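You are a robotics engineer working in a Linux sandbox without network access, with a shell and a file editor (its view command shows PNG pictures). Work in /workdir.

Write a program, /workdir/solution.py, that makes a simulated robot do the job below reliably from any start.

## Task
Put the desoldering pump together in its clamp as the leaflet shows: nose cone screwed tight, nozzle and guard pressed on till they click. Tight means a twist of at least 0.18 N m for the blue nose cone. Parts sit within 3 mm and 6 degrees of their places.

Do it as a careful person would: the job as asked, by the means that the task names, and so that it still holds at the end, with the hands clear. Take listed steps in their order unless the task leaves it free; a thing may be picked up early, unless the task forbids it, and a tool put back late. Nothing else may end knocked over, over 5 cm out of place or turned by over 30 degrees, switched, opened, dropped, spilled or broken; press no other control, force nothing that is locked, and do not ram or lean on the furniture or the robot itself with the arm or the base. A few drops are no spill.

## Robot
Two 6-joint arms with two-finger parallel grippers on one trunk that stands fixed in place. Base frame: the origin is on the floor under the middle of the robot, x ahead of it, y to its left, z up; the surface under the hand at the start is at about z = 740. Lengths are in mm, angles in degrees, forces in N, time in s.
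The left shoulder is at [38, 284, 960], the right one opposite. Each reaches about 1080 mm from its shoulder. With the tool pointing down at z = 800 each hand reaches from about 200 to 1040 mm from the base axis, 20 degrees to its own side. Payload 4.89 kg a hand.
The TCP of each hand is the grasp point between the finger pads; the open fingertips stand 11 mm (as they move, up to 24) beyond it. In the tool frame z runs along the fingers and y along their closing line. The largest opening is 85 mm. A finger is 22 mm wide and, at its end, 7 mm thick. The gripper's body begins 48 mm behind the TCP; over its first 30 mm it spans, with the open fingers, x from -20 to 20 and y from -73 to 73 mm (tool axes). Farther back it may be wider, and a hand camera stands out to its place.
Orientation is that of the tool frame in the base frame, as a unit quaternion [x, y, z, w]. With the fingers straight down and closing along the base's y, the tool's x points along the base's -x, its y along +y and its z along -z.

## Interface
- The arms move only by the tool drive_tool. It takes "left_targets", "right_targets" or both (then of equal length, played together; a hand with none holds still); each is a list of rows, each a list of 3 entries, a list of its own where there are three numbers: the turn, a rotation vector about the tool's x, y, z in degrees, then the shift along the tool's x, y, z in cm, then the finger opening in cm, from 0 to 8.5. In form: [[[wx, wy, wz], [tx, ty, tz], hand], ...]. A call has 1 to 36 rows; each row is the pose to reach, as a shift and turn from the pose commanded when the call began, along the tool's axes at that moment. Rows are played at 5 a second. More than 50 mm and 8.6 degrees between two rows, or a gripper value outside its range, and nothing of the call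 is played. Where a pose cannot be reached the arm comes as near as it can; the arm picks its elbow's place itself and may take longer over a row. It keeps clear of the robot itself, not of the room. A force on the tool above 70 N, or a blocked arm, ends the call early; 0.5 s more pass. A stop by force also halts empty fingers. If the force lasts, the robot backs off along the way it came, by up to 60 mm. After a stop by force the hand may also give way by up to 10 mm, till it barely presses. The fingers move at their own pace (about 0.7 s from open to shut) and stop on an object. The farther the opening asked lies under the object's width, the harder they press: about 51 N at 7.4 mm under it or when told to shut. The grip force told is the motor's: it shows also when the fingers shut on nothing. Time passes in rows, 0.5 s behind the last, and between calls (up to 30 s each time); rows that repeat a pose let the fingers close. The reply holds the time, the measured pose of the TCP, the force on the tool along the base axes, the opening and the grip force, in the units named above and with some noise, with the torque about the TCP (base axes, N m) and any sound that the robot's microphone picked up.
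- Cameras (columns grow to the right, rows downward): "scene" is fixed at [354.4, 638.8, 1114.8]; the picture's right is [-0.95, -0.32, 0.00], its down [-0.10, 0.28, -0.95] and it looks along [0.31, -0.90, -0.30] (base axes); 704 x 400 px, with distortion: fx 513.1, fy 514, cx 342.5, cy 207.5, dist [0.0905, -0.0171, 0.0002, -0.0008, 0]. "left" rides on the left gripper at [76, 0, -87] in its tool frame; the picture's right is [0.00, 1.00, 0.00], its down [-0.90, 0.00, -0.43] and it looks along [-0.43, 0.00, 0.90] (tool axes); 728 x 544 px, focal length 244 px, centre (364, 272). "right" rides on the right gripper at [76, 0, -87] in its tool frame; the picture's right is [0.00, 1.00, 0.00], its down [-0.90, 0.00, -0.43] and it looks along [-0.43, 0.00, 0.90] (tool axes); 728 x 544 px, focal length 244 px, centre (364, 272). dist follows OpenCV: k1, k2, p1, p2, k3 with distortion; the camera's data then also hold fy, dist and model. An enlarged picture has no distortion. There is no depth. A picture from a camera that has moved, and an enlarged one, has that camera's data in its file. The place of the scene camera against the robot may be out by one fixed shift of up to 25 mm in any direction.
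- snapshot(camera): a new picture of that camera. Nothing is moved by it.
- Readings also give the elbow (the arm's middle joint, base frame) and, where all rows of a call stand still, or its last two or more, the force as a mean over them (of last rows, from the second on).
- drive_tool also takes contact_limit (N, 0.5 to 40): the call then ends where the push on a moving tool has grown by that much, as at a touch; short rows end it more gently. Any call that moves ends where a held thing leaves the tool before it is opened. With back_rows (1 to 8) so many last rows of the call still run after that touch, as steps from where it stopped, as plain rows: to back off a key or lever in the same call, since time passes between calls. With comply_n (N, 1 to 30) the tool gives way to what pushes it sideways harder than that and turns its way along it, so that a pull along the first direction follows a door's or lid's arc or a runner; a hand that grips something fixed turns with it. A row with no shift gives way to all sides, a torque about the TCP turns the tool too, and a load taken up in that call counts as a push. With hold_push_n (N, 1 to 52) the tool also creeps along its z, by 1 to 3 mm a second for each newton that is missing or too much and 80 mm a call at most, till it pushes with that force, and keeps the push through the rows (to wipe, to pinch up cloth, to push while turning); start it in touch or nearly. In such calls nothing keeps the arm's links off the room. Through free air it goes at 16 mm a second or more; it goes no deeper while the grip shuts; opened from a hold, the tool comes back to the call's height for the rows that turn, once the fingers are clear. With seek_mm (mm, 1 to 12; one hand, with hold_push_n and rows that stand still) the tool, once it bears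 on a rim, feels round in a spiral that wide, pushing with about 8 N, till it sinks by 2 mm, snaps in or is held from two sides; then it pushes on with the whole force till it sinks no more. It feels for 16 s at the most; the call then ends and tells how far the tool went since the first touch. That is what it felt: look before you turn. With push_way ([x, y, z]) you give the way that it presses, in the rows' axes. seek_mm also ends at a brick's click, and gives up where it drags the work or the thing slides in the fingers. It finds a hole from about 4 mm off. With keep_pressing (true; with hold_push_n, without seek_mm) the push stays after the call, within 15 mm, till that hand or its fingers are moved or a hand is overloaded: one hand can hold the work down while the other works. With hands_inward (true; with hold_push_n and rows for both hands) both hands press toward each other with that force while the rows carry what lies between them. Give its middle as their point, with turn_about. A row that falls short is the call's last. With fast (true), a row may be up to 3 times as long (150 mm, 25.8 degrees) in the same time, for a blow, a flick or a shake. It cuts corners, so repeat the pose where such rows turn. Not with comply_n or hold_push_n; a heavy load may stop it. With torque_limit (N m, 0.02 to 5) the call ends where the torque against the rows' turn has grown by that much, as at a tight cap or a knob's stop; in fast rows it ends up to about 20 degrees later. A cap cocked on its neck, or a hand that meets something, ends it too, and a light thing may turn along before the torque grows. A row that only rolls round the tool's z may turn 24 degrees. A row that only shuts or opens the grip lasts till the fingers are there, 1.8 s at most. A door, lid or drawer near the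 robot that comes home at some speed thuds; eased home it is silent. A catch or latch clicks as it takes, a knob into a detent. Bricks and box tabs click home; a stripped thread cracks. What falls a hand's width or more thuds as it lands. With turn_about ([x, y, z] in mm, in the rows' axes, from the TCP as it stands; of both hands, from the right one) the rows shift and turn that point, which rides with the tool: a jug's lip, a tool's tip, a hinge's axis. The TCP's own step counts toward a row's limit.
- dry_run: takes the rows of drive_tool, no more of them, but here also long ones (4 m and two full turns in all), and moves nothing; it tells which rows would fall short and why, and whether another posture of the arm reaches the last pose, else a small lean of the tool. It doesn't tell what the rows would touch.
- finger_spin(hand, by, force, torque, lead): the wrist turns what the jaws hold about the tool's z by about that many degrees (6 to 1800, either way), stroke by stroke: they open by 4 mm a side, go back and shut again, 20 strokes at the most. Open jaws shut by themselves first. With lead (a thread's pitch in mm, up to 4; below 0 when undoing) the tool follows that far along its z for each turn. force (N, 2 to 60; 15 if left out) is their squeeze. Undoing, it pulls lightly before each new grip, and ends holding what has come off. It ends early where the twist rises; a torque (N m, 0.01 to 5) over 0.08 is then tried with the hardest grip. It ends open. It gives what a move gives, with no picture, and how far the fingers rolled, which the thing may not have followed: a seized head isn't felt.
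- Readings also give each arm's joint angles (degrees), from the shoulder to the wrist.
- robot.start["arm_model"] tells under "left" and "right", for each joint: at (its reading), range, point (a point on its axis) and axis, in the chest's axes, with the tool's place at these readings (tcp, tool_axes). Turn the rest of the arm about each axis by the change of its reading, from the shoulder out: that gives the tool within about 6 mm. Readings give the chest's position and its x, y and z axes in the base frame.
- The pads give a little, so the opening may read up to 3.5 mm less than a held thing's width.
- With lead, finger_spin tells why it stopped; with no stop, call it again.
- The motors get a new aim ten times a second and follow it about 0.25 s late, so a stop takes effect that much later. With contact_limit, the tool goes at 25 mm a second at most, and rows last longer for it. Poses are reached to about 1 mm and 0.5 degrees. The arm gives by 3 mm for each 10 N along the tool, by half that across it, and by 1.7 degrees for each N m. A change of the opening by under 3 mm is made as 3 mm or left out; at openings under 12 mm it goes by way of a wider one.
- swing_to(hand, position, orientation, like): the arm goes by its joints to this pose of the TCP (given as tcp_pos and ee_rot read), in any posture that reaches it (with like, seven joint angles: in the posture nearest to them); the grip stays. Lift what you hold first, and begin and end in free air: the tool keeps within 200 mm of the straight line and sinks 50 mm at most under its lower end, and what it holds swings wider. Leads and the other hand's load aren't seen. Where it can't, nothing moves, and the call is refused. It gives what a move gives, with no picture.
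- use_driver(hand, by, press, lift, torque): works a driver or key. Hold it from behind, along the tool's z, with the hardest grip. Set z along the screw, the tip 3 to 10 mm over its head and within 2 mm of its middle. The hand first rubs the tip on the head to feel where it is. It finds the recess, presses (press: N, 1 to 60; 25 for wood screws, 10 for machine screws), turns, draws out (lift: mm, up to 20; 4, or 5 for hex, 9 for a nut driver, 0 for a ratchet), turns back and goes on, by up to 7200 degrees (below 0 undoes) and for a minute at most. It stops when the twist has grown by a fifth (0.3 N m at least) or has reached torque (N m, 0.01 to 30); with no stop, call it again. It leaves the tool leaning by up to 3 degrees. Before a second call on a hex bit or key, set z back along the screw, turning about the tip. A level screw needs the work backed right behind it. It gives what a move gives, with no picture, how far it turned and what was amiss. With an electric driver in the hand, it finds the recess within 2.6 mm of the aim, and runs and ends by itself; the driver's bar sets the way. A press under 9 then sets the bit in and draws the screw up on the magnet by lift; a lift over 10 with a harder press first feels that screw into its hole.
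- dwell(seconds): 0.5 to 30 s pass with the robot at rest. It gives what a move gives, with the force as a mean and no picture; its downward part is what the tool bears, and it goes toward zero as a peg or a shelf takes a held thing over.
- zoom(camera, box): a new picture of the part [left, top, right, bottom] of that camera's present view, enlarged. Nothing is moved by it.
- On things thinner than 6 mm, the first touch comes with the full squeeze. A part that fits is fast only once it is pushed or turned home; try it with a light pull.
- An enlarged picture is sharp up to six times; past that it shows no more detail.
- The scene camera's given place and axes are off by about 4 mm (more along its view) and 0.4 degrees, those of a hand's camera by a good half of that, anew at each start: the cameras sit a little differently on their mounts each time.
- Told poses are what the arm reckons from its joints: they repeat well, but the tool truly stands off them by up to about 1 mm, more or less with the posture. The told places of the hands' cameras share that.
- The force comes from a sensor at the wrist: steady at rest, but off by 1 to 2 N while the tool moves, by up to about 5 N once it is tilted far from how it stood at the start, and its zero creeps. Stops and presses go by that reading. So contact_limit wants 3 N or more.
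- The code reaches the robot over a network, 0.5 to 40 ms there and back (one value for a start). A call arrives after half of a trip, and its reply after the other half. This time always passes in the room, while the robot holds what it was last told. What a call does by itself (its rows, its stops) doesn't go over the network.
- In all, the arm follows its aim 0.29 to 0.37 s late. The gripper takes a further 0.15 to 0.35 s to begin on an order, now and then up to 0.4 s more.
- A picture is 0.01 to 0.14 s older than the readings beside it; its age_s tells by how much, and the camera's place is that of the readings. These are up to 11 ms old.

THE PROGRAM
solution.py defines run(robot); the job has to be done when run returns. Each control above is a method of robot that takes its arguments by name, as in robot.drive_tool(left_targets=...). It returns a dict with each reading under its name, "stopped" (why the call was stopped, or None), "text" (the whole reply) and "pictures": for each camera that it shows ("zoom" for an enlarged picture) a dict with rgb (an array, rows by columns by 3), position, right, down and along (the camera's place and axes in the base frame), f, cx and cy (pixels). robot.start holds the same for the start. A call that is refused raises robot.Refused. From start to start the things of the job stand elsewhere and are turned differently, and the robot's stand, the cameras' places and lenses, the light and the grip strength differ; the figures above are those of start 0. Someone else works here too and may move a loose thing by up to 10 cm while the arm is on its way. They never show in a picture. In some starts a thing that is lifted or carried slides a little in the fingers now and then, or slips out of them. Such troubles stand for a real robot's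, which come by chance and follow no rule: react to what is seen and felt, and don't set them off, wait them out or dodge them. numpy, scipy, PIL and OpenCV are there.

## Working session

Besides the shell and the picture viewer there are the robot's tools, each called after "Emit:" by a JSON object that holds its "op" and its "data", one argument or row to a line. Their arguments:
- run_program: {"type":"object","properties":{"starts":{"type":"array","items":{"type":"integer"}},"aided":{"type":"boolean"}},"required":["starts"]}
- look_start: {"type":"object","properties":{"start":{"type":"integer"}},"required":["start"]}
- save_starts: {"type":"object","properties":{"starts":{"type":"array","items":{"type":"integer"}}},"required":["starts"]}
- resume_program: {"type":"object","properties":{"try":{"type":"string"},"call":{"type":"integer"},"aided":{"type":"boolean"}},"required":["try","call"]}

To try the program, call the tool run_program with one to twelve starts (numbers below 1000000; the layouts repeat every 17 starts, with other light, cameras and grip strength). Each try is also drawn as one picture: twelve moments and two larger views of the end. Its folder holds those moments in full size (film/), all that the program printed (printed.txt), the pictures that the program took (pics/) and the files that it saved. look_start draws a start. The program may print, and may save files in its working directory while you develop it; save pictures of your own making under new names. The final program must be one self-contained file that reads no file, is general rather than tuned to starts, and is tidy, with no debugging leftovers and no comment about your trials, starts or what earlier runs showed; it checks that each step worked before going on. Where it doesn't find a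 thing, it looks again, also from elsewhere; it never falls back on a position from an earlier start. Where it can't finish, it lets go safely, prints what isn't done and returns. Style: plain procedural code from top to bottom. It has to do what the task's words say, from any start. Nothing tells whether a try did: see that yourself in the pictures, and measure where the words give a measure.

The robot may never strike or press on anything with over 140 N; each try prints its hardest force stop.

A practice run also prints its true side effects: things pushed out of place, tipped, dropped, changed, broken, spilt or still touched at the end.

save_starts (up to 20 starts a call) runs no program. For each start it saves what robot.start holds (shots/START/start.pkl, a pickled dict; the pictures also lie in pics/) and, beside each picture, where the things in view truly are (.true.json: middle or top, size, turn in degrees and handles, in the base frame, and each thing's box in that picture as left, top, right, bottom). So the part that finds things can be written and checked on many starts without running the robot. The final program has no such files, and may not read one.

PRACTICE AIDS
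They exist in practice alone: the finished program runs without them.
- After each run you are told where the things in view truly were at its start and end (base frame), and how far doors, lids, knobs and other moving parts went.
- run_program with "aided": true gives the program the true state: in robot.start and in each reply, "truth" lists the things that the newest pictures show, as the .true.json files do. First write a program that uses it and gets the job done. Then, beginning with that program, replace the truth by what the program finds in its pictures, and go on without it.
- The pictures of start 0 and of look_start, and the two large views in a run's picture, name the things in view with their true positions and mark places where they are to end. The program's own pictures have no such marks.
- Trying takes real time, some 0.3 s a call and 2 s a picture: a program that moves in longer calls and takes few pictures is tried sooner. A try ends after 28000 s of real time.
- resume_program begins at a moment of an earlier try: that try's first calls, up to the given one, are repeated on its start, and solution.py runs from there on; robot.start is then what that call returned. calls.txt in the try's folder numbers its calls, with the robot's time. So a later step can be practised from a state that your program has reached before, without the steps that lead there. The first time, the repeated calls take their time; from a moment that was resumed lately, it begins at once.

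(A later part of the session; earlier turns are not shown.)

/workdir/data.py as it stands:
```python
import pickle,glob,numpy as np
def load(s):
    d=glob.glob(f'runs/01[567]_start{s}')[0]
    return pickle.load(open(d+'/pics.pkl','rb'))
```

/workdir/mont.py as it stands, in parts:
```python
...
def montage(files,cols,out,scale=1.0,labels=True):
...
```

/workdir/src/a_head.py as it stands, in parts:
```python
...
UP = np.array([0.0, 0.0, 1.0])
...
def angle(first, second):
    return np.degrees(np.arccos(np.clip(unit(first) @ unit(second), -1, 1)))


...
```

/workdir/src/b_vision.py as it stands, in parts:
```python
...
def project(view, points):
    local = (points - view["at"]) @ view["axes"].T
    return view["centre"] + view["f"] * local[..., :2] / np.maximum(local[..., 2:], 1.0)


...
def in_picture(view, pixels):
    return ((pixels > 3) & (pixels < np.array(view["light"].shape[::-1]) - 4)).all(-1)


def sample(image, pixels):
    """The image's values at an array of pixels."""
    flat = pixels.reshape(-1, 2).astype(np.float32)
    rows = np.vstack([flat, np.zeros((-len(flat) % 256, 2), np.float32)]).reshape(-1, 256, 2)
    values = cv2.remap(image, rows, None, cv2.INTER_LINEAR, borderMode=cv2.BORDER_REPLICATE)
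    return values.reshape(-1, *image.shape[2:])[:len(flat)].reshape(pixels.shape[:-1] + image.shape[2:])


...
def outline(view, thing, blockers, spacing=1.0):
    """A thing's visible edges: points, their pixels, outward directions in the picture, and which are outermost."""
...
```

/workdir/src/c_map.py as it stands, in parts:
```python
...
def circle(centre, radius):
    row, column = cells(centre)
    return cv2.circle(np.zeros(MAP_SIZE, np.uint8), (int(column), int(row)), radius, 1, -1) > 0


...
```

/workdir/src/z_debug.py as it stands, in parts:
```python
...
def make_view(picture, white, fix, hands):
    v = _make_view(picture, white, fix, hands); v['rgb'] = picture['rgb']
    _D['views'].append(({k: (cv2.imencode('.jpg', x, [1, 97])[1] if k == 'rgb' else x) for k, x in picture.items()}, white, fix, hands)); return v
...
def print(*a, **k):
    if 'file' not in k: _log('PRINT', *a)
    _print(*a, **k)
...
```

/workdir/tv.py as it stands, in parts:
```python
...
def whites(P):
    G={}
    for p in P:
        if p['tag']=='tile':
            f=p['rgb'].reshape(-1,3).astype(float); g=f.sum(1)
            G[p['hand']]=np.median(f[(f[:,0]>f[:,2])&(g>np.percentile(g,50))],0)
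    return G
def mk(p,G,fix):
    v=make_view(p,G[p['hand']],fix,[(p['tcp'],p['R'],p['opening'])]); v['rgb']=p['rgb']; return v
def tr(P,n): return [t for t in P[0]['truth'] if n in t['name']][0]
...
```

```bash
cd /workdir; for s in 72 68; do echo == $s; grep -n "set_on  left piston" -A22 runs/019_start$s/log.txt | cut -c1-230; tail -1 runs/019_start$s/log.txt; done; echo; sed -n '/set_on  left piston/,$p' runs/019_start70/log.txt | cut -c1-250 | head -60
```

```text
== 72
63: 229.3  set_on  left piston
64- 236.6   fit [43, 44] <barrel [633.7 -99.5 886.3] tilt 0.0 hd -24> mid [633.7 -99.5 886.3] sup 0.64 moved [ 0.3 -0.4 -0.7]
65- 236.6   fit [43, 44] <piston [633.8 -98.8 905.2] tilt 0.3 hd -25> mid [633.9 -98.9 928.2] sup 0.64 moved [-0.   0.5  0.2]
66- 242.3   drive l 11 [633.7, -99.4, 934.4] off [-0.3 -0.1 -0.3] F [0.6, -1.0, 1.5] Tz 0.0 op 9.9 24.8 {'contact_limit': 4}  
67- 245.0   drive l 10 [633.9, -99.3, 916.2] off [-0.1  0.   2.5] F [0.1, 0.4, 3.6] Tz 0.0 op 9.9 24.6 {'contact_limit': 4}  
68- 246.7   drive l 3 [633.8, -99.4, 914.2] off [-0.1 -0.1 -2. ] F [1.2, -0.2, -0.2] Tz 0.02 op 24.1 0.2 {}  
69- 248.8  = False
70- 248.8  look_at_seat  left piston
71- 251.1   fit [46, 47] <barrel [633.6 -99.3 887. ] tilt 0.0 hd 126> mid [633.6 -99.3 887. ] sup 0.66 moved [-0.1  0.2 -0. ]
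72- 251.1   fit [46, 47] <piston [633.8 -99.3 860. ] tilt 1.3 hd 123> mid [633.5 -98.9 883. ] sup 0.71 moved [ 0.2 -0.1  3. ]
73- 251.1  = <piston [633.8 -99.3 860. ] tilt 1.3 hd 123>
74- 251.1  look_at_seat  left piston
75- 251.1   fit [48, 49] <barrel [633.7 -99.3 886.9] tilt 0.0 hd 148> mid [633.7 -99.3 886.9] sup 0.66 moved [ 0.  -0.1 -0.1]
76- 251.1   fit [48, 49] <piston [633.8 -99.4 860. ] tilt 1.2 hd 122> mid [633.6 -99.  883. ] sup 0.69 moved [ 0.1 -0.   3. ]
77- 251.1  = <piston [633.8 -99.4 860. ] tilt 1.2 hd 122>
78- 251.1  look_at_seat  left piston
79- 251.1   fit [50, 51] <barrel [633.7 -99.3 887. ] tilt 0.0 hd 144> mid [633.7 -99.3 887. ] sup 0.66 moved [ 0.  0. -0.]
80- 251.1   fit [50, 51] <piston [633.8 -99.4 860. ] tilt 1.2 hd 122> mid [633.6 -99.  883. ] sup 0.69 moved [ 0.1 -0.   3. ]
81- 251.1  = <piston [633.8 -99.4 860. ] tilt 1.2 hd 122>
82- 251.1  look_at_seat  left piston
83- 251.1   fit [52, 53] <barrel [633.6 -99.3 887. ] tilt 0.0 hd 133> mid [633.6 -99.3 887. ] sup 0.66 moved [-0. -0. -0.]
84- 251.1   fit [52, 53] <piston [633.8 -99.3 860. ] tilt 1.2 hd 125> mid [633.6 -99.  883. ] sup 0.70 moved [ 0.2 -0.   3. ]
85- 251.1  = <piston [633.8 -99.3 860. ] tilt 1.2 hd 125>
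 686.7  real 726 s, cpu 125 s, 162 pictures
== 68
61: 220.0  set_on  left piston
62- 226.3   fit [41, 42] <barrel [633.1 -41.9 887.5] tilt 0.0 hd 55> mid [633.1 -41.9 887.5] sup 0.79 moved [-0.1 -0.   0.5]
63- 226.3   fit [41, 42] <piston [633.7 -42.  905.6] tilt 2.1 hd 122> mid [633.2 -41.3 928.5] sup 0.51 moved [ 0.3 -0.2  0.7]
64- 232.1   drive l 11 [633.3, -43.8, 934.9] off [-0.5 -0.3 -0.2] F [-0.8, 0.2, 0.3] Tz 0.02 op 9.9 29.5 {'contact_limit': 4}  
65- 234.2   drive l 10 [634.0, -43.4, 922.7] off [0.2 0.1 8.6] F [-0.2, -0.8, -0.1] Tz 0.0 op 9.9 29.3 {'contact_limit': 4} stopped in row 8 (left hand): the force on the tool changed by as much as was asked; the c 
66- 235.8   drive l 3 [634.0, -43.4, 922.9] off [0.  0.  0.2] F [-0.8, -0.2, 0.4] Tz -0.02 op 23.6 0.1 {}  
67- 237.9  = False
68- 237.9  look_at_seat  left piston
69- 237.9   fit [44, 45] <barrel [633.2 -41.9 887.4] tilt 0.0 hd 3> mid [633.2 -41.9 887.4] sup 0.61 moved [0.1 0.1 0.4]
70- 237.9   fit [44, 45] <piston [633.1 -41.2 864.8] tilt 2.5 hd -58> mid [633.6 -42.1 887.8] sup 0.73 moved [-0.1  0.6  7.8]
71- 237.9  = <piston [633.1 -41.2 864.8] tilt 2.5 hd -58>
72- 237.9  look_at_seat  left piston
73- 237.9   fit [46, 47] <barrel [633.3 -41.9 887.4] tilt 0.0 hd 3> mid [633.3 -41.9 887.4] sup 0.61 moved [ 0.  -0.   0.4]
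74- 237.9   fit [46, 47] <piston [633.1 -41.2 864.8] tilt 2.5 hd -57> mid [633.6 -42.1 887.8] sup 0.73 moved [-0.2  0.6  7.8]
75- 237.9  = <piston [633.1 -41.2 864.8] tilt 2.5 hd -57>
76- 237.9  look_at_seat  left piston
77- 237.9   fit [48, 49] <barrel [633.2 -41.9 887.4] tilt 0.0 hd 0> mid [633.2 -41.9 887.4] sup 0.61 moved [-0.   0.   0.4]
78- 237.9   fit [48, 49] <piston [633.  -41.3 864.8] tilt 2.5 hd -56> mid [633.6 -42.1 887.8] sup 0.77 moved [-0.2  0.6  7.8]
79- 237.9  = <piston [633.  -41.3 864.8] tilt 2.5 hd -56>
80- 237.9  look_at_seat  left piston
81- 237.9   fit [50, 51] <barrel [633.2 -41.9 887.4] tilt 0.0 hd -0> mid [633.2 -41.9 887.4] sup 0.61 moved [0.  0.  0.4]
82- 237.9   fit [50, 51] <piston [633.1 -41.3 864.8] tilt 2.5 hd -57> mid [633.6 -42.1 887.8] sup 0.73 moved [-0.2  0.6  7.8]
83- 237.9  = <piston [633.1 -41.3 864.8] tilt 2.5 hd -57>
 861.6  real 891 s, cpu 172 s, 182 pictures

 227.3  set_on  left piston
 233.4   fit [43, 44] <barrel [711.9  87.7 886.5] tilt 0.0 hd 93> mid [711.9  87.7 886.5] sup 0.66 moved [-0.6  0.2 -0.5]
 233.4   fit [43, 44] <piston [712.4  86.9 904.5] tilt 1.4 hd 135> mid [712.1  87.3 927.5] sup 0.50 moved [ 0.1 -0.7 -0.7]
 239.3   drive l 12 [712.7, 88.0, 936.3] off [-0.4  0.4  0.1] F [0.1, -0.5, 0.4] Tz 0.02 op 9.6 32.1 {'contact_limit': 4}  
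 241.6   drive l 10 [713.2, 87.0, 922.5] off [ 0.1 -0.6  7.3] F [0.6, -0.2, 0.4] Tz 0.01 op 9.6 32.5 {'contact_limit': 4} stopped in row 9 (left hand): the force on the tool changed by as much as was asked; the c 
 243.5   drive l 3 [713.1, 87.0, 922.6] off [-0.1  0.   0.1] F [0.6, -0.5, 0.7] Tz 0.01 op 23.5 0.0 {}  
 245.5  = False
 245.5  look_at_seat  left piston
 247.4   fit [46, 47] <barrel [712.2  87.5 886.7] tilt 0.0 hd -102> mid [712.2  87.5 886.7] sup 0.47 moved [ 0.3 -0.2 -0.3]
 247.4   fit [46, 47] <piston [711.8  87.5 864.8] tilt 1.3 hd -44> mid [712.2  87.1 887.8] sup 0.73 moved [-0.4 -0.   7.8]
 247.4  = <piston [711.8  87.5 864.8] tilt 1.3 hd -44>
 247.4  look_at_seat  left piston
 247.4   fit [48, 49] <barrel [711.6  87.6 886.4] tilt 0.0 hd 159> mid [711.6  87.6 886.4] sup 0.48 moved [-0.6  0.1 -0.6]
 247.4   fit [48, 49] <piston [711.2  87.6 864.5] tilt 1.3 hd -42> mid [711.6  87.3 887.4] sup 0.71 moved [-0.4  0.   7.5]
 247.4  = <piston [711.2  87.6 864.5] tilt 1.3 hd -42>
 247.4  look_at_seat  left piston
 247.4   fit [50, 51] <barrel [712.2  87.5 886.8] tilt 0.0 hd -120> mid [712.2  87.5 886.8] sup 0.46 moved [ 0.6 -0.1 -0.2]
 247.4   fit [50, 51] <piston [711.8  87.5 864.8] tilt 1.3 hd -42> mid [712.2  87.1 887.8] sup 0.70 moved [-0.5 -0.   7.8]
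 247.4  = <piston [711.8  87.5 864.8] tilt 1.3 hd -42>
 247.4  look_at_seat  left piston
 247.4   fit [52, 53] <barrel [711.8  87.5 886.4] tilt 0.0 hd -170> mid [711.8  87.5 886.4] sup 0.50 moved [-0.4 -0.  -0.6]
 247.4   fit [52, 53] <piston [711.4  87.5 864.5] tilt 1.3 hd -43> mid [711.8  87.1 887.5] sup 0.72 moved [-0.4 -0.   7.5]
 247.4  = <piston [711.4  87.5 864.5] tilt 1.3 hd -43>
 247.4  PRINT piston: the piston does not go home
 256.8  spot_barrel (0.53, [708.  88. 887.])
 256.8  survey rim [711.8  87.5 887. ] boards [(0, array([692.5, 251. ]), -82), (1, array([ 754. , -112.5]), -83)] known ['seal', 'gasket', 'nose cone', 'nozzle', 'guard']
 256.8  inspect  piston [20]
 270.8   fit [56, 57] <piston [763.2 231.7 766.8] tilt 84.5 hd -163> mid [741.3 224.9 769. ] sup 0.11 moved 
 270.8  = False
 277.9  inspect  piston [20]
 289.9   fit [60, 61] <piston [699.1 449.8 787.8] tilt 178.2 hd -139> mid [698.6 449.4 764.8] sup 0.14 moved 
 289.9  = False
 313.4  inspect  piston [20]
 324.3   fit [68, 69] <piston [1114.7    7.8  772.6] tilt 91.3 hd -81> mid [1118.3  -14.9  772.1] sup 0.06 moved 
 324.3  = False
 324.3  inspect  piston [20]
 335.3   drive l 16 [1009.9, 366.1, 961.7] off [-6.6  1.5  2. ] F [-0.3, -0.9, 0.6] Tz 0.04 op 85.2 0.1 {} stopped in row 16 (left hand): the force on the tool passed its limit at 118 N (the readin 
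 335.3  PRINT piston: the left hand was stopped on its way: stopped in row 16 (left hand): the force on the tool passed its limit at 118 N (the readings are from after the stop); the commanded pose is now the measured one
 341.0  spot_barrel (0.53, [708.  92. 887.])
 341.0  survey rim [711.8  87.5 887. ] boards [(0, array([692.5, 251. ]), -82), (1, array([ 754. , -112.5]), -83)] known ['seal', 'gasket', 'nose cone', 'nozzle', 'guard']
 341.0  inspect  piston [20]
 354.7   fit [72, 73] <piston [763.  230.6 769.8] tilt 89.0 hd -162> mid [741.  223.6 770.2] sup 0.07 moved 
 354.7  = False
 361.4  inspect  piston [20]
 373.0   fit [76, 77] <piston [699.4 451.7 787. ] tilt 175.9 hd -105> mid [699.  450.1 764. ] sup 0.13 moved 
 373.0  = False
 395.8  inspect  piston [20]
 406.7   fit [84, 85] <piston [1114.3    4.7  774.9] tilt 91.3 hd -82> mid [1117.5  -18.   774.4] sup 0.06 moved 
 406.7  = False
 406.7  inspect  piston [20]
 417.3   drive l 16 [1010.7, 364.1, 960.6] off [-5.7  0.9  0.9] F [0.0, -1.0, 1.2] Tz 0.04 op 85.2 0.1 {} stopped in row 16 (left hand): the force on the tool passed its limit at 86 N (the reading 
 417.3  PRINT piston: the left hand was stopped on its way: stopped in row 16 (left hand): the force on the tool passed its limit at 86 N (the readings are from after the stop); the commanded pose is now the measured one
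 423.0  spot_barrel (0.54, [708.  92. 887.])
 423.0  survey rim [711.8  87.5 887. ] boards [(0, array([692.5, 251. ]), -82), (1, array([ 754. , -112.5]), -83)] known ['seal', 'gasket', 'nose cone', 'nozzle', 'guard']
 423.0  inspect  piston [20]
 437.6   fit [88, 89] <piston [733.2 216.4 766.2] tilt 85.5 hd 162> mid [711.5 223.6 768. ] sup 0.09 moved 
 437.6  = False
 446.0  inspect  piston [20]
 457.8   fit [92, 93] <piston [698.1 451.8 747. ] tilt 4.3 hd -78> mid [698.5 450.1 769.9] sup 0.12 moved 
 457.8  = False
```

View /workdir/runs/019_start70/film.png

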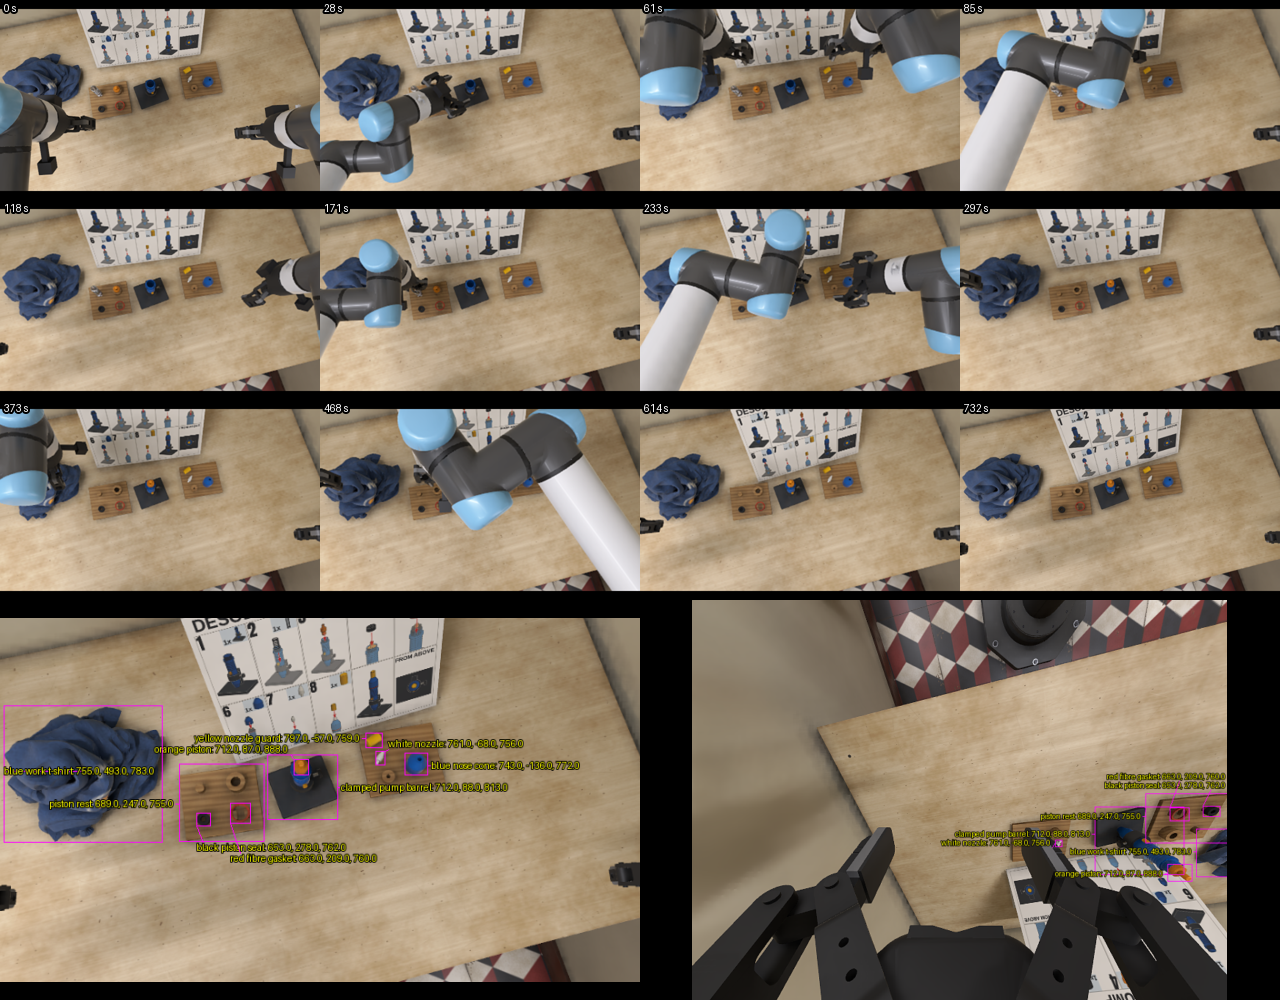

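```bash
cd /workdir && cat mont.py; sed -n 1,60p tv.py; ls runs/019_start70/pics | head -3; ls runs/019_start70/film; du -sh runs; df -h /workdir | tail -1
```

```text
import sys,cv2,numpy as np
def montage(files,cols,out,scale=1.0,labels=True):
    ims=[cv2.imread(f) if isinstance(f,str) else f for f in files]
    ims=[cv2.resize(i,None,fx=scale,fy=scale,interpolation=cv2.INTER_AREA if scale<1 else cv2.INTER_CUBIC) for i in ims]
    h=max(i.shape[0] for i in ims); w=max(i.shape[1] for i in ims)
    rows=(len(ims)+cols-1)//cols
    M=np.zeros((rows*h,cols*w,3),np.uint8)
    for k,i in enumerate(ims):
        r,c=divmod(k,cols); M[r*h:r*h+i.shape[0],c*w:c*w+i.shape[1]]=i
        if labels and isinstance(files[k],str): cv2.putText(M,files[k][-32:],(c*w+3,r*h+14),0,0.45,(0,255,255),1)
    cv2.imwrite(out,M)
if __name__=='__main__':
    montage(sys.argv[4:],int(sys.argv[2]),sys.argv[1],float(sys.argv[3]))
import numpy as np,sys,time,pickle
from data import load
exec(open('src/a_head.py').read()+open('src/b_vision.py').read()+open('src/c_map.py').read())
np.set_printoptions(precision=2,suppress=True,linewidth=170)
def whites(P):
    G={}
    for p in P:
        if p['tag']=='tile':
            f=p['rgb'].reshape(-1,3).astype(float); g=f.sum(1)
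            G[p['hand']]=np.median(f[(f[:,0]>f[:,2])&(g>np.percentile(g,50))],0)
    return G
def mk(p,G,fix):
    v=make_view(p,G[p['hand']],fix,[(p['tcp'],p['R'],p['opening'])]); v['rgb']=p['rgb']; return v
def tr(P,n): return [t for t in P[0]['truth'] if n in t['name']][0]
def draw(view,things,blockers=()):
    im=view['rgb'][:,:,::-1].copy()
    for t in things:
        _,px,_,o=outline(view,t,blockers)
        for q,k in zip(px,o): cv2.circle(im,(int(round(q[0])),int(round(q[1]))),1,(0,255,0) if k else (255,0,255),-1)
    return im
000_left.json
000_left.png
000_right.json
00_0s.png
01_28s.png
02_61s.png
03_85s.png
04_118s.png
05_171s.png
06_233s.png
07_297s.png
08_373s.png
09_468s.png
10_614s.png
11_732s.png
2.8G	runs
/dev/vda        252G  4.3G   77G   6% /
```

```bash
cd /workdir && cat > dv.py <<'E'
import sys,pickle,numpy as np,cv2
exec(''.join(open('/workdir/src/%s.py'%n).read() for n in 'a_head b_vision c_map d_move e_grasp f_steps'.split()))
from mont import montage
np.set_printoptions(precision=2,suppress=True,linewidth=170)
class Run:
    def __init__(s,d):
        s.raw,s.fits,s.world=pickle.load(open('/workdir/runs/%s/dbg.pkl'%d,'rb'))
    def view(s,n):
        p,w,f,h=s.raw[n]; p=dict(p); p['rgb']=cv2.imdecode(p['rgb'],1); v=make_view(p,w,f,h); v['rgb']=p['rgb']; v['n']=n; return v
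    def drawn(s,n):
        v=s.view(n); im=v['rgb'][:,:,::-1].copy()
        for vs,g,b,r,t,th,sup in s.fits or []:
            for k,at,ax in vs:
                if k==n:
                    v['at'],v['axes']=at,ax
                    _,px,_,o=outline(v,th,b)
                    for q,kk in zip(px,o): cv2.circle(im,(int(round(q[0])),int(round(q[1]))),1,(0,255,0) if kk else (255,0,255),-1)
        cv2.putText(im,str(n),(5,30),0,1,(0,255,255),2); return im
def groundpic(w):
    g=cv2.applyColorMap(np.clip((w['ground']-740)*0.9,0,255).astype(np.uint8),cv2.COLORMAP_JET); g[w['bare']]=(120,160,190); return g[::-1,::-1].copy()
if __name__=='__main__':
    r=Run(sys.argv[1]); ns=[a for a in sys.argv[4:]]
    montage([cv2.resize(groundpic(r.world),(728,468)) if a=='g' else r.drawn(int(a)) for a in ns],int(sys.argv[2]),'/workdir/v/m.png',float(sys.argv[3]))
E
python3 dv.py 019_start70 2 0.8 54 55 66 67 g
```

```text
(no output)
```

View /workdir/v/m.png

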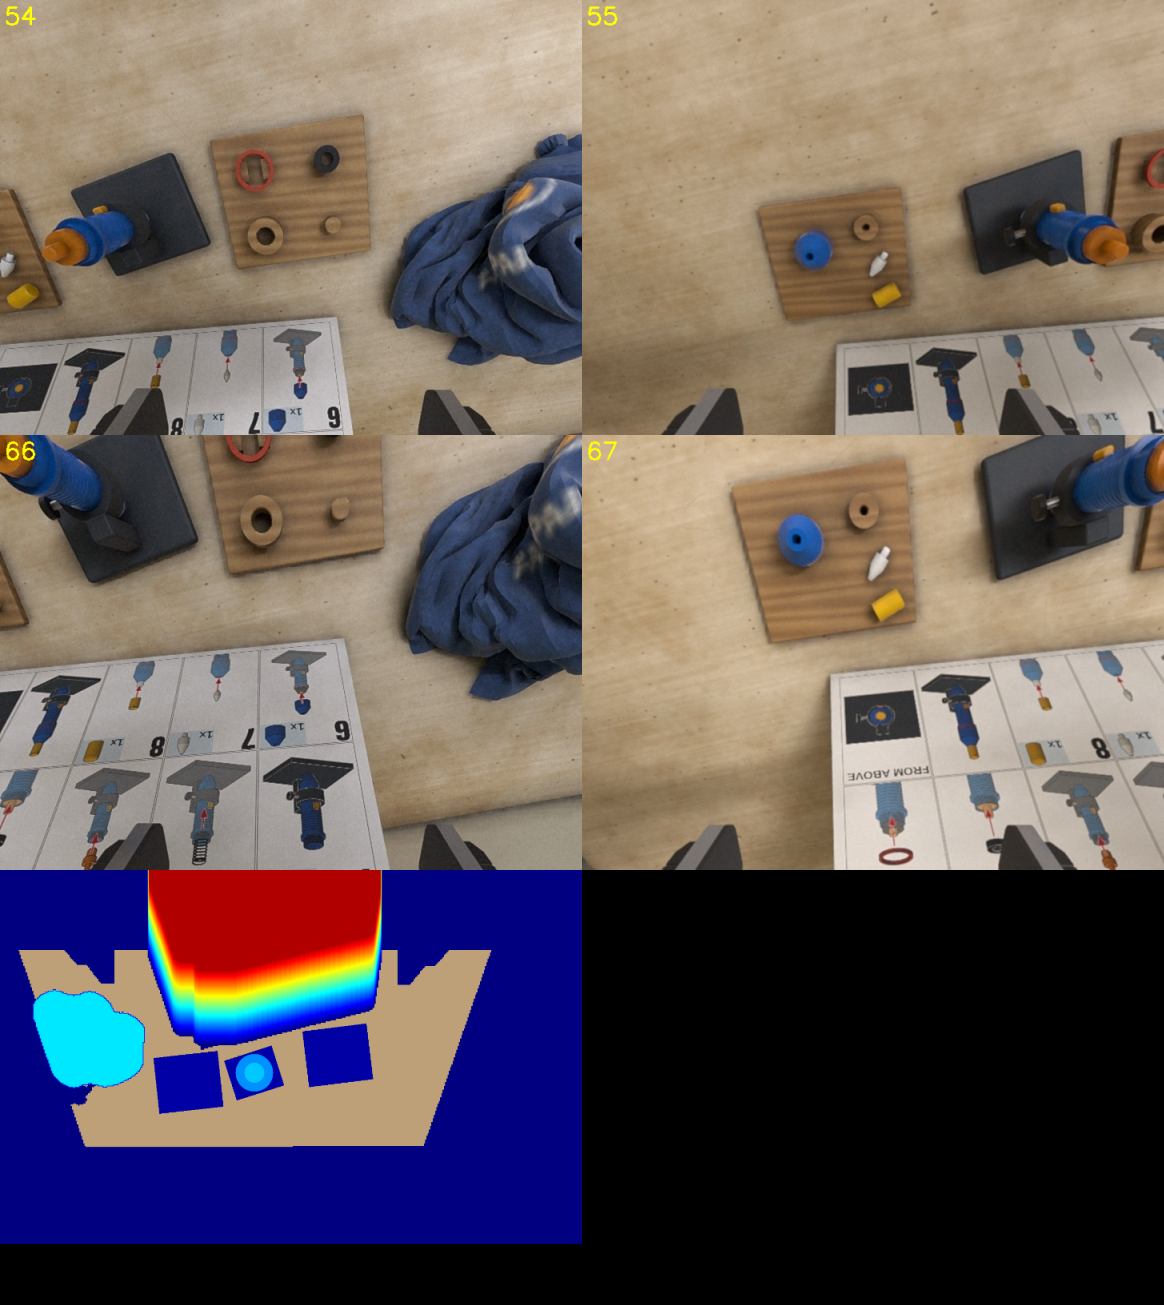

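```bash
cd /workdir && cat > t8.py <<'E'
from tv import *
from mont import montage
ims=[]
for s in range(34,51):
    P=load(s); G=whites(P); rim=np.array(tr(P,'barrel')['middle'],float)
    x,y=np.meshgrid(np.arange(600,-500,-4.),np.arange(800,-800,-4.),indexing='ij')
    pts=np.dstack([x+rim[0],y+rim[1],0*x+740]); im=np.zeros(x.shape+(3,),np.uint8); best=np.zeros(x.shape)
    import json,glob
    pics=[p for p in P if p['tag']=='tile']
    d=glob.glob('runs/01[56]_start%d'%s)[0]
    for h in ('left','right'):
        j=json.load(open(d+'/pics/000_%s.json'%h)); j['rgb']=cv2.imread(d+'/pics/000_%s.png'%h)[:,:,::-1]; j.update(hand=h,tcp=np.array([0,0,5000.]),R=np.eye(3),opening=85); pics.append(j)
    for p in pics:
        v=mk(p,G,np.zeros(6)); px=project(v,pts); ok=in_picture(v,px)&(((pts-v['at'])@v['axes'][2])>50)
        c=sample(np.ascontiguousarray(p['rgb']),px); w=ok*(0.2+ (c.astype(float).sum(2)>150))*(1+(p.get('tag')=='tile'))
        im[w>best]=c[w>best]; best=np.maximum(best,w)
    im=im[:,:,::-1].copy()
    for k in (200,300,400): cv2.line(im,(0,(600-k)//4),(399,(600-k)//4),(0,0,255),1)
    cv2.putText(im,'%d x%d y%d'%(s%17,rim[0],rim[1]),(3,268),0,0.5,(0,255,255),1); ims.append(im)
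montage(ims,4,'v/m.png',1.0)
E
python3 t8.py
```

```text
Traceback (most recent call last):
  File "/workdir/t8.py", line 5, in <module>
    P=load(s); G=whites(P); rim=np.array(tr(P,'barrel')['middle'],float)
                                         ~~~~~~~~~~~~~~^^^^^^^^^^
KeyError: 'middle'
```

View /workdir/v/m.png

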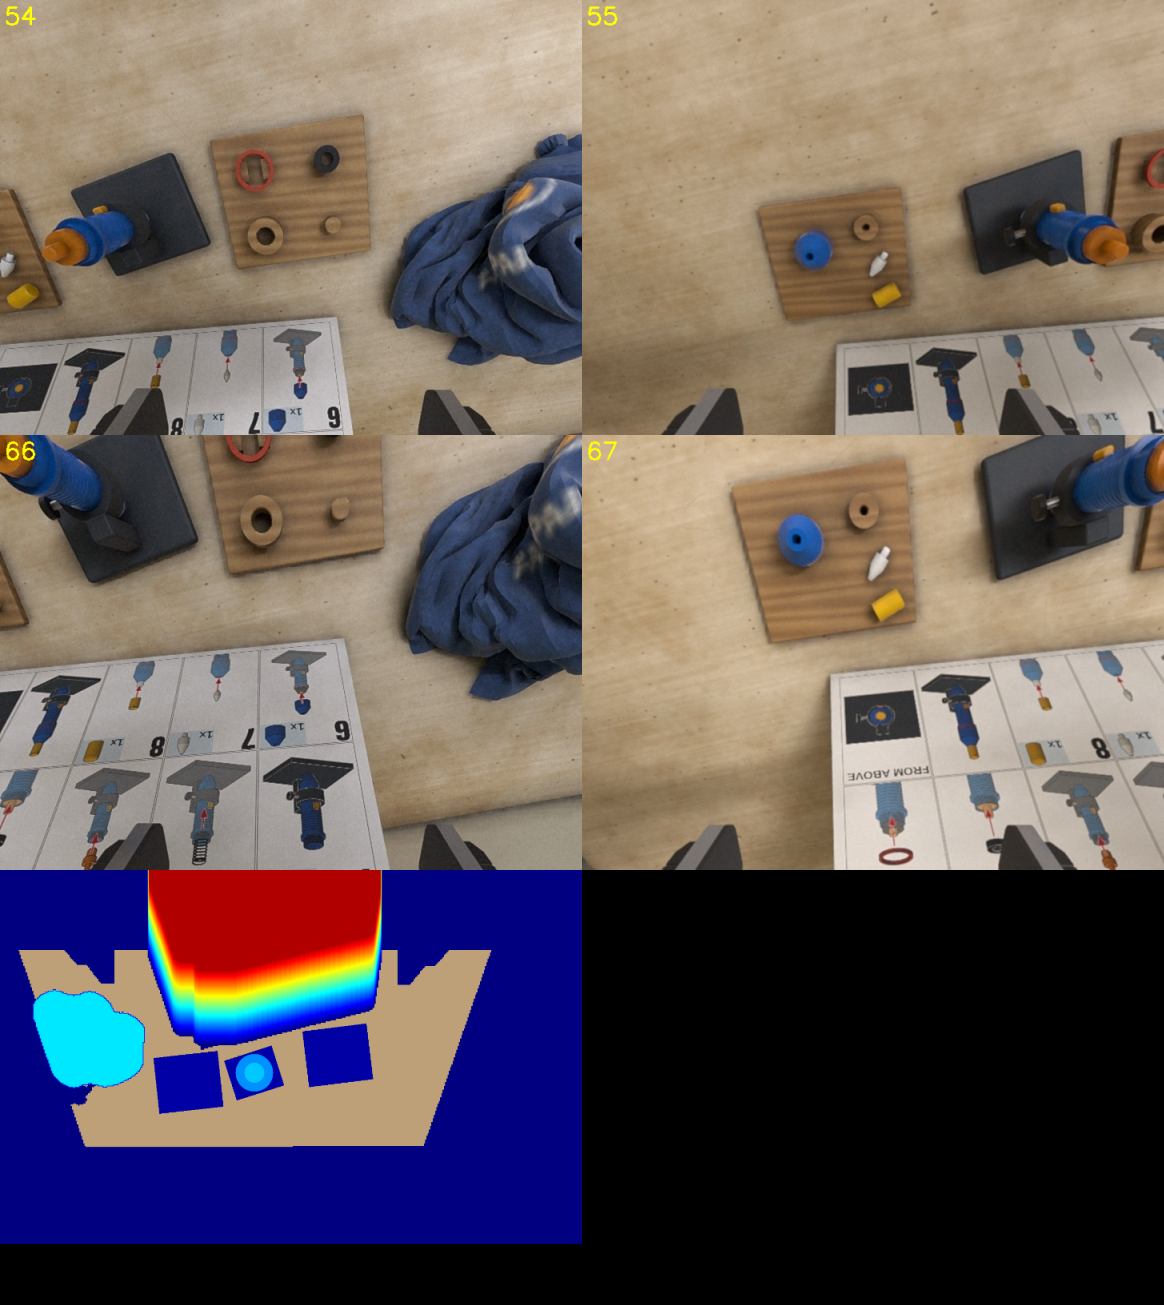

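```bash
cd /workdir && python3 -c "
from tv import *
print(tr(load(34),'barrel'))"; sed -i "s/tr(P,'barrel')\['middle'\]/[v for k,v in tr(P,'barrel').items() if k.startswith('mid') or k.startswith('cent') or k=='position'][0]/" t8.py; python3 t8.py && echo ok
```

```text
{'name': 'clamped pump barrel', 'centre': [634.0, -42.0, 813.0], 'size': [116.0, 96.0, 147.0], 'yaw': 70.0, 'tilt': 0, 'foot_top_z': [740.0, 887.0]}
ok
```

View /workdir/v/m.png

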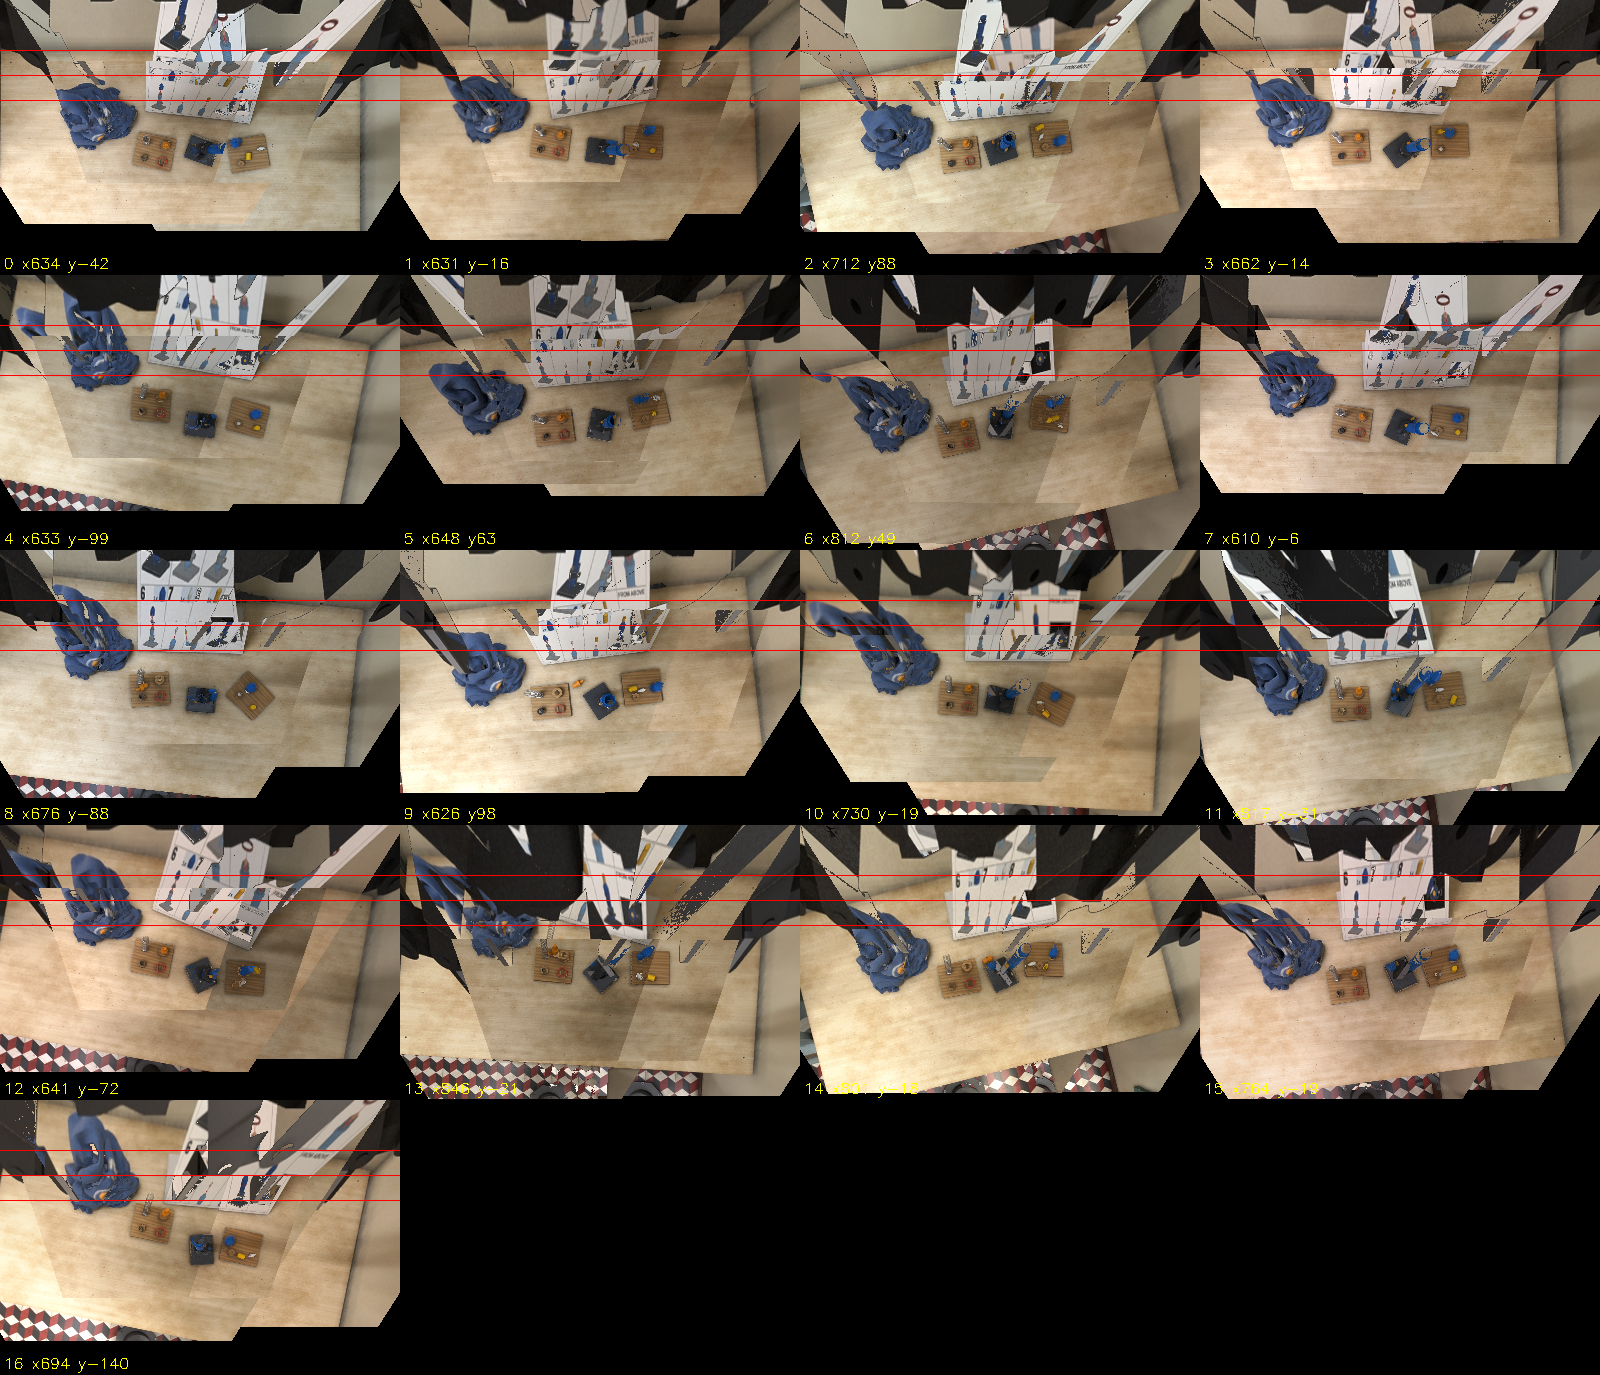

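```bash
cd /workdir && awk '$1>457 && $1<640' runs/019_start70/log.txt | cut -c1-200; python3 - <<'E'
from dv import *
r=Run('019_start70')
for n in range(90,125):
    p,w,f,h=r.raw[n]; print(n,[(a.round(0).tolist(), round(angle(b[:,2],-UP))) for a,b,c in h])
E
```

```text
 457.8   fit [92, 93] <piston [698.1 451.8 747. ] tilt 4.3 hd -78> mid [698.5 450.1 769.9] sup 0.12 moved 
 457.8  = False
 480.4  inspect  piston [20]
 492.7   fit [100, 101] <piston [1086.9  -19.9  766.3] tilt 93.1 hd -18> mid [1108.8  -27.   765.1] sup 0.07 moved 
 492.7  = False
 492.7  inspect  piston [20]
 503.7   drive l 16 [1010.1, 358.6, 963.8] off [-4.8  1.4  1.1] F [-1.4, -1.1, 1.1] Tz 0.05 op 85.2 0.0 {} stopped in row 16 (left hand): the force on the tool passed its limit at 82 N (the reading 
 503.7  PRINT piston: the left hand was stopped on its way: stopped in row 16 (left hand): the force on the tool passed its limit at 82 N (the readings are from after the stop); the commanded pose is 
 509.1  spot_barrel (0.50, [708.  88. 887.])
 509.1  survey rim [711.8  87.5 887. ] boards [(0, array([689. , 246.5]), -84), (1, array([ 754. , -112.5]), -83)] known ['seal', 'gasket', 'nose cone', 'nozzle', 'guard']
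 509.1  inspect  piston [20]
 523.1   fit [104, 105] <piston [715.  229.9 753. ] tilt 91.8 hd -58> mid [727.1 210.3 752.3] sup 0.15 moved 
 523.1  = False
 531.3  inspect  piston [20]
 542.9   fit [108, 109] <piston [686.9 449.2 753.9] tilt 89.6 hd 41> mid [704.2 464.4 754.1] sup 0.10 moved 
 542.9  = False
 580.2  PRINT piston: the piston is not to be found
 586.1  spot_barrel (0.51, [708.  88. 887.])
 586.1  survey rim [711.8  87.5 887. ] boards [(0, array([689. , 246.5]), -84), (1, array([ 754. , -112.5]), -83)] known ['seal', 'gasket', 'nose cone', 'nozzle', 'guard']
 586.1  inspect  piston [20]
 599.9   fit [122, 123] <piston [712.  227.3 753. ] tilt 92.1 hd -41> mid [729.4 212.3 752.2] sup 0.14 moved 
 599.9  = False
 608.8  inspect  piston [20]
 615.8   fit [126, 127] <piston [697.7 450.  761.6] tilt 1.9 hd -149> mid [697.  449.5 784.6] sup 0.18 moved 
 615.8  = False
90 [([542.0, 247.0, 1059.0], 0), ([542.0, -72.0, 1060.0], 0)]
91 [([542.0, 247.0, 1059.0], 0), ([542.0, -72.0, 1060.0], 0)]
92 [([628.0, 544.0, 985.0], 10), ([520.0, -302.0, 1070.0], 0)]
93 [([737.0, 354.0, 985.0], 10), ([520.0, -302.0, 1070.0], 0)]
94 [([671.0, 460.0, 1060.0], 0), ([673.0, 140.0, 1060.0], 0)]
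95 [([671.0, 460.0, 1060.0], 0), ([673.0, 140.0, 1060.0], 0)]
96 [([671.0, 17.0, 1059.0], 0), ([672.0, -303.0, 1060.0], 0)]
97 [([671.0, 17.0, 1059.0], 0), ([672.0, -303.0, 1060.0], 0)]
98 [([861.0, 248.0, 1060.0], 0), ([839.0, -83.0, 1060.0], 5)]
99 [([861.0, 248.0, 1060.0], 0), ([839.0, -83.0, 1060.0], 5)]
100 [([520.0, 477.0, 1070.0], 0), ([988.0, -144.0, 956.0], 24)]
101 [([520.0, 477.0, 1070.0], 0), ([912.0, 60.0, 995.0], 30)]
102 [([732.0, 250.0, 1062.0], 1), ([732.0, -72.0, 1060.0], 0)]
103 [([732.0, 250.0, 1062.0], 1), ([732.0, -72.0, 1060.0], 0)]
104 [([664.0, 310.0, 986.0], 10), ([520.0, -302.0, 1070.0], 0)]
105 [([750.0, 103.0, 984.0], 10), ([520.0, -302.0, 1070.0], 0)]
106 [([542.0, 247.0, 1060.0], 0), ([542.0, -73.0, 1059.0], 0)]
107 [([542.0, 247.0, 1060.0], 0), ([542.0, -73.0, 1059.0], 0)]
108 [([628.0, 544.0, 985.0], 10), ([520.0, -303.0, 1070.0], 0)]
109 [([737.0, 354.0, 986.0], 10), ([520.0, -303.0, 1070.0], 0)]
110 [([672.0, 460.0, 1060.0], 0), ([672.0, 140.0, 1060.0], 0)]
111 [([672.0, 460.0, 1060.0], 0), ([672.0, 140.0, 1060.0], 0)]
112 [([672.0, 18.0, 1059.0], 0), ([672.0, -303.0, 1060.0], 0)]
113 [([672.0, 18.0, 1059.0], 0), ([672.0, -303.0, 1060.0], 0)]
114 [([862.0, 248.0, 1060.0], 0), ([838.0, -82.0, 1060.0], 5)]
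115 [([862.0, 248.0, 1060.0], 0), ([838.0, -82.0, 1060.0], 5)]
116 [([511.0, 459.0, 1060.0], 0), ([512.0, 139.0, 1060.0], 0)]
117 [([511.0, 459.0, 1060.0], 0), ([512.0, 139.0, 1060.0], 0)]
118 [([512.0, -13.0, 1059.0], 0), ([512.0, -333.0, 1060.0], 0)]
119 [([512.0, -13.0, 1059.0], 0), ([512.0, -333.0, 1060.0], 0)]
120 [([732.0, 248.0, 1060.0], 0), ([731.0, -72.0, 1060.0], 0)]
121 [([732.0, 248.0, 1060.0], 0), ([731.0, -72.0, 1060.0], 0)]
122 [([640.0, 292.0, 986.0], 10), ([521.0, -302.0, 1070.0], 0)]
123 [([778.0, 115.0, 985.0], 10), ([521.0, -302.0, 1070.0], 0)]
124 [([542.0, 247.0, 1060.0], 0), ([542.0, -72.0, 1060.0], 0)]
```

```bash
cd /workdir && python3 dv.py 018_start72 3 0.7 34 35 36 40 41 45 46 48 49
```

```text
(no output)
```

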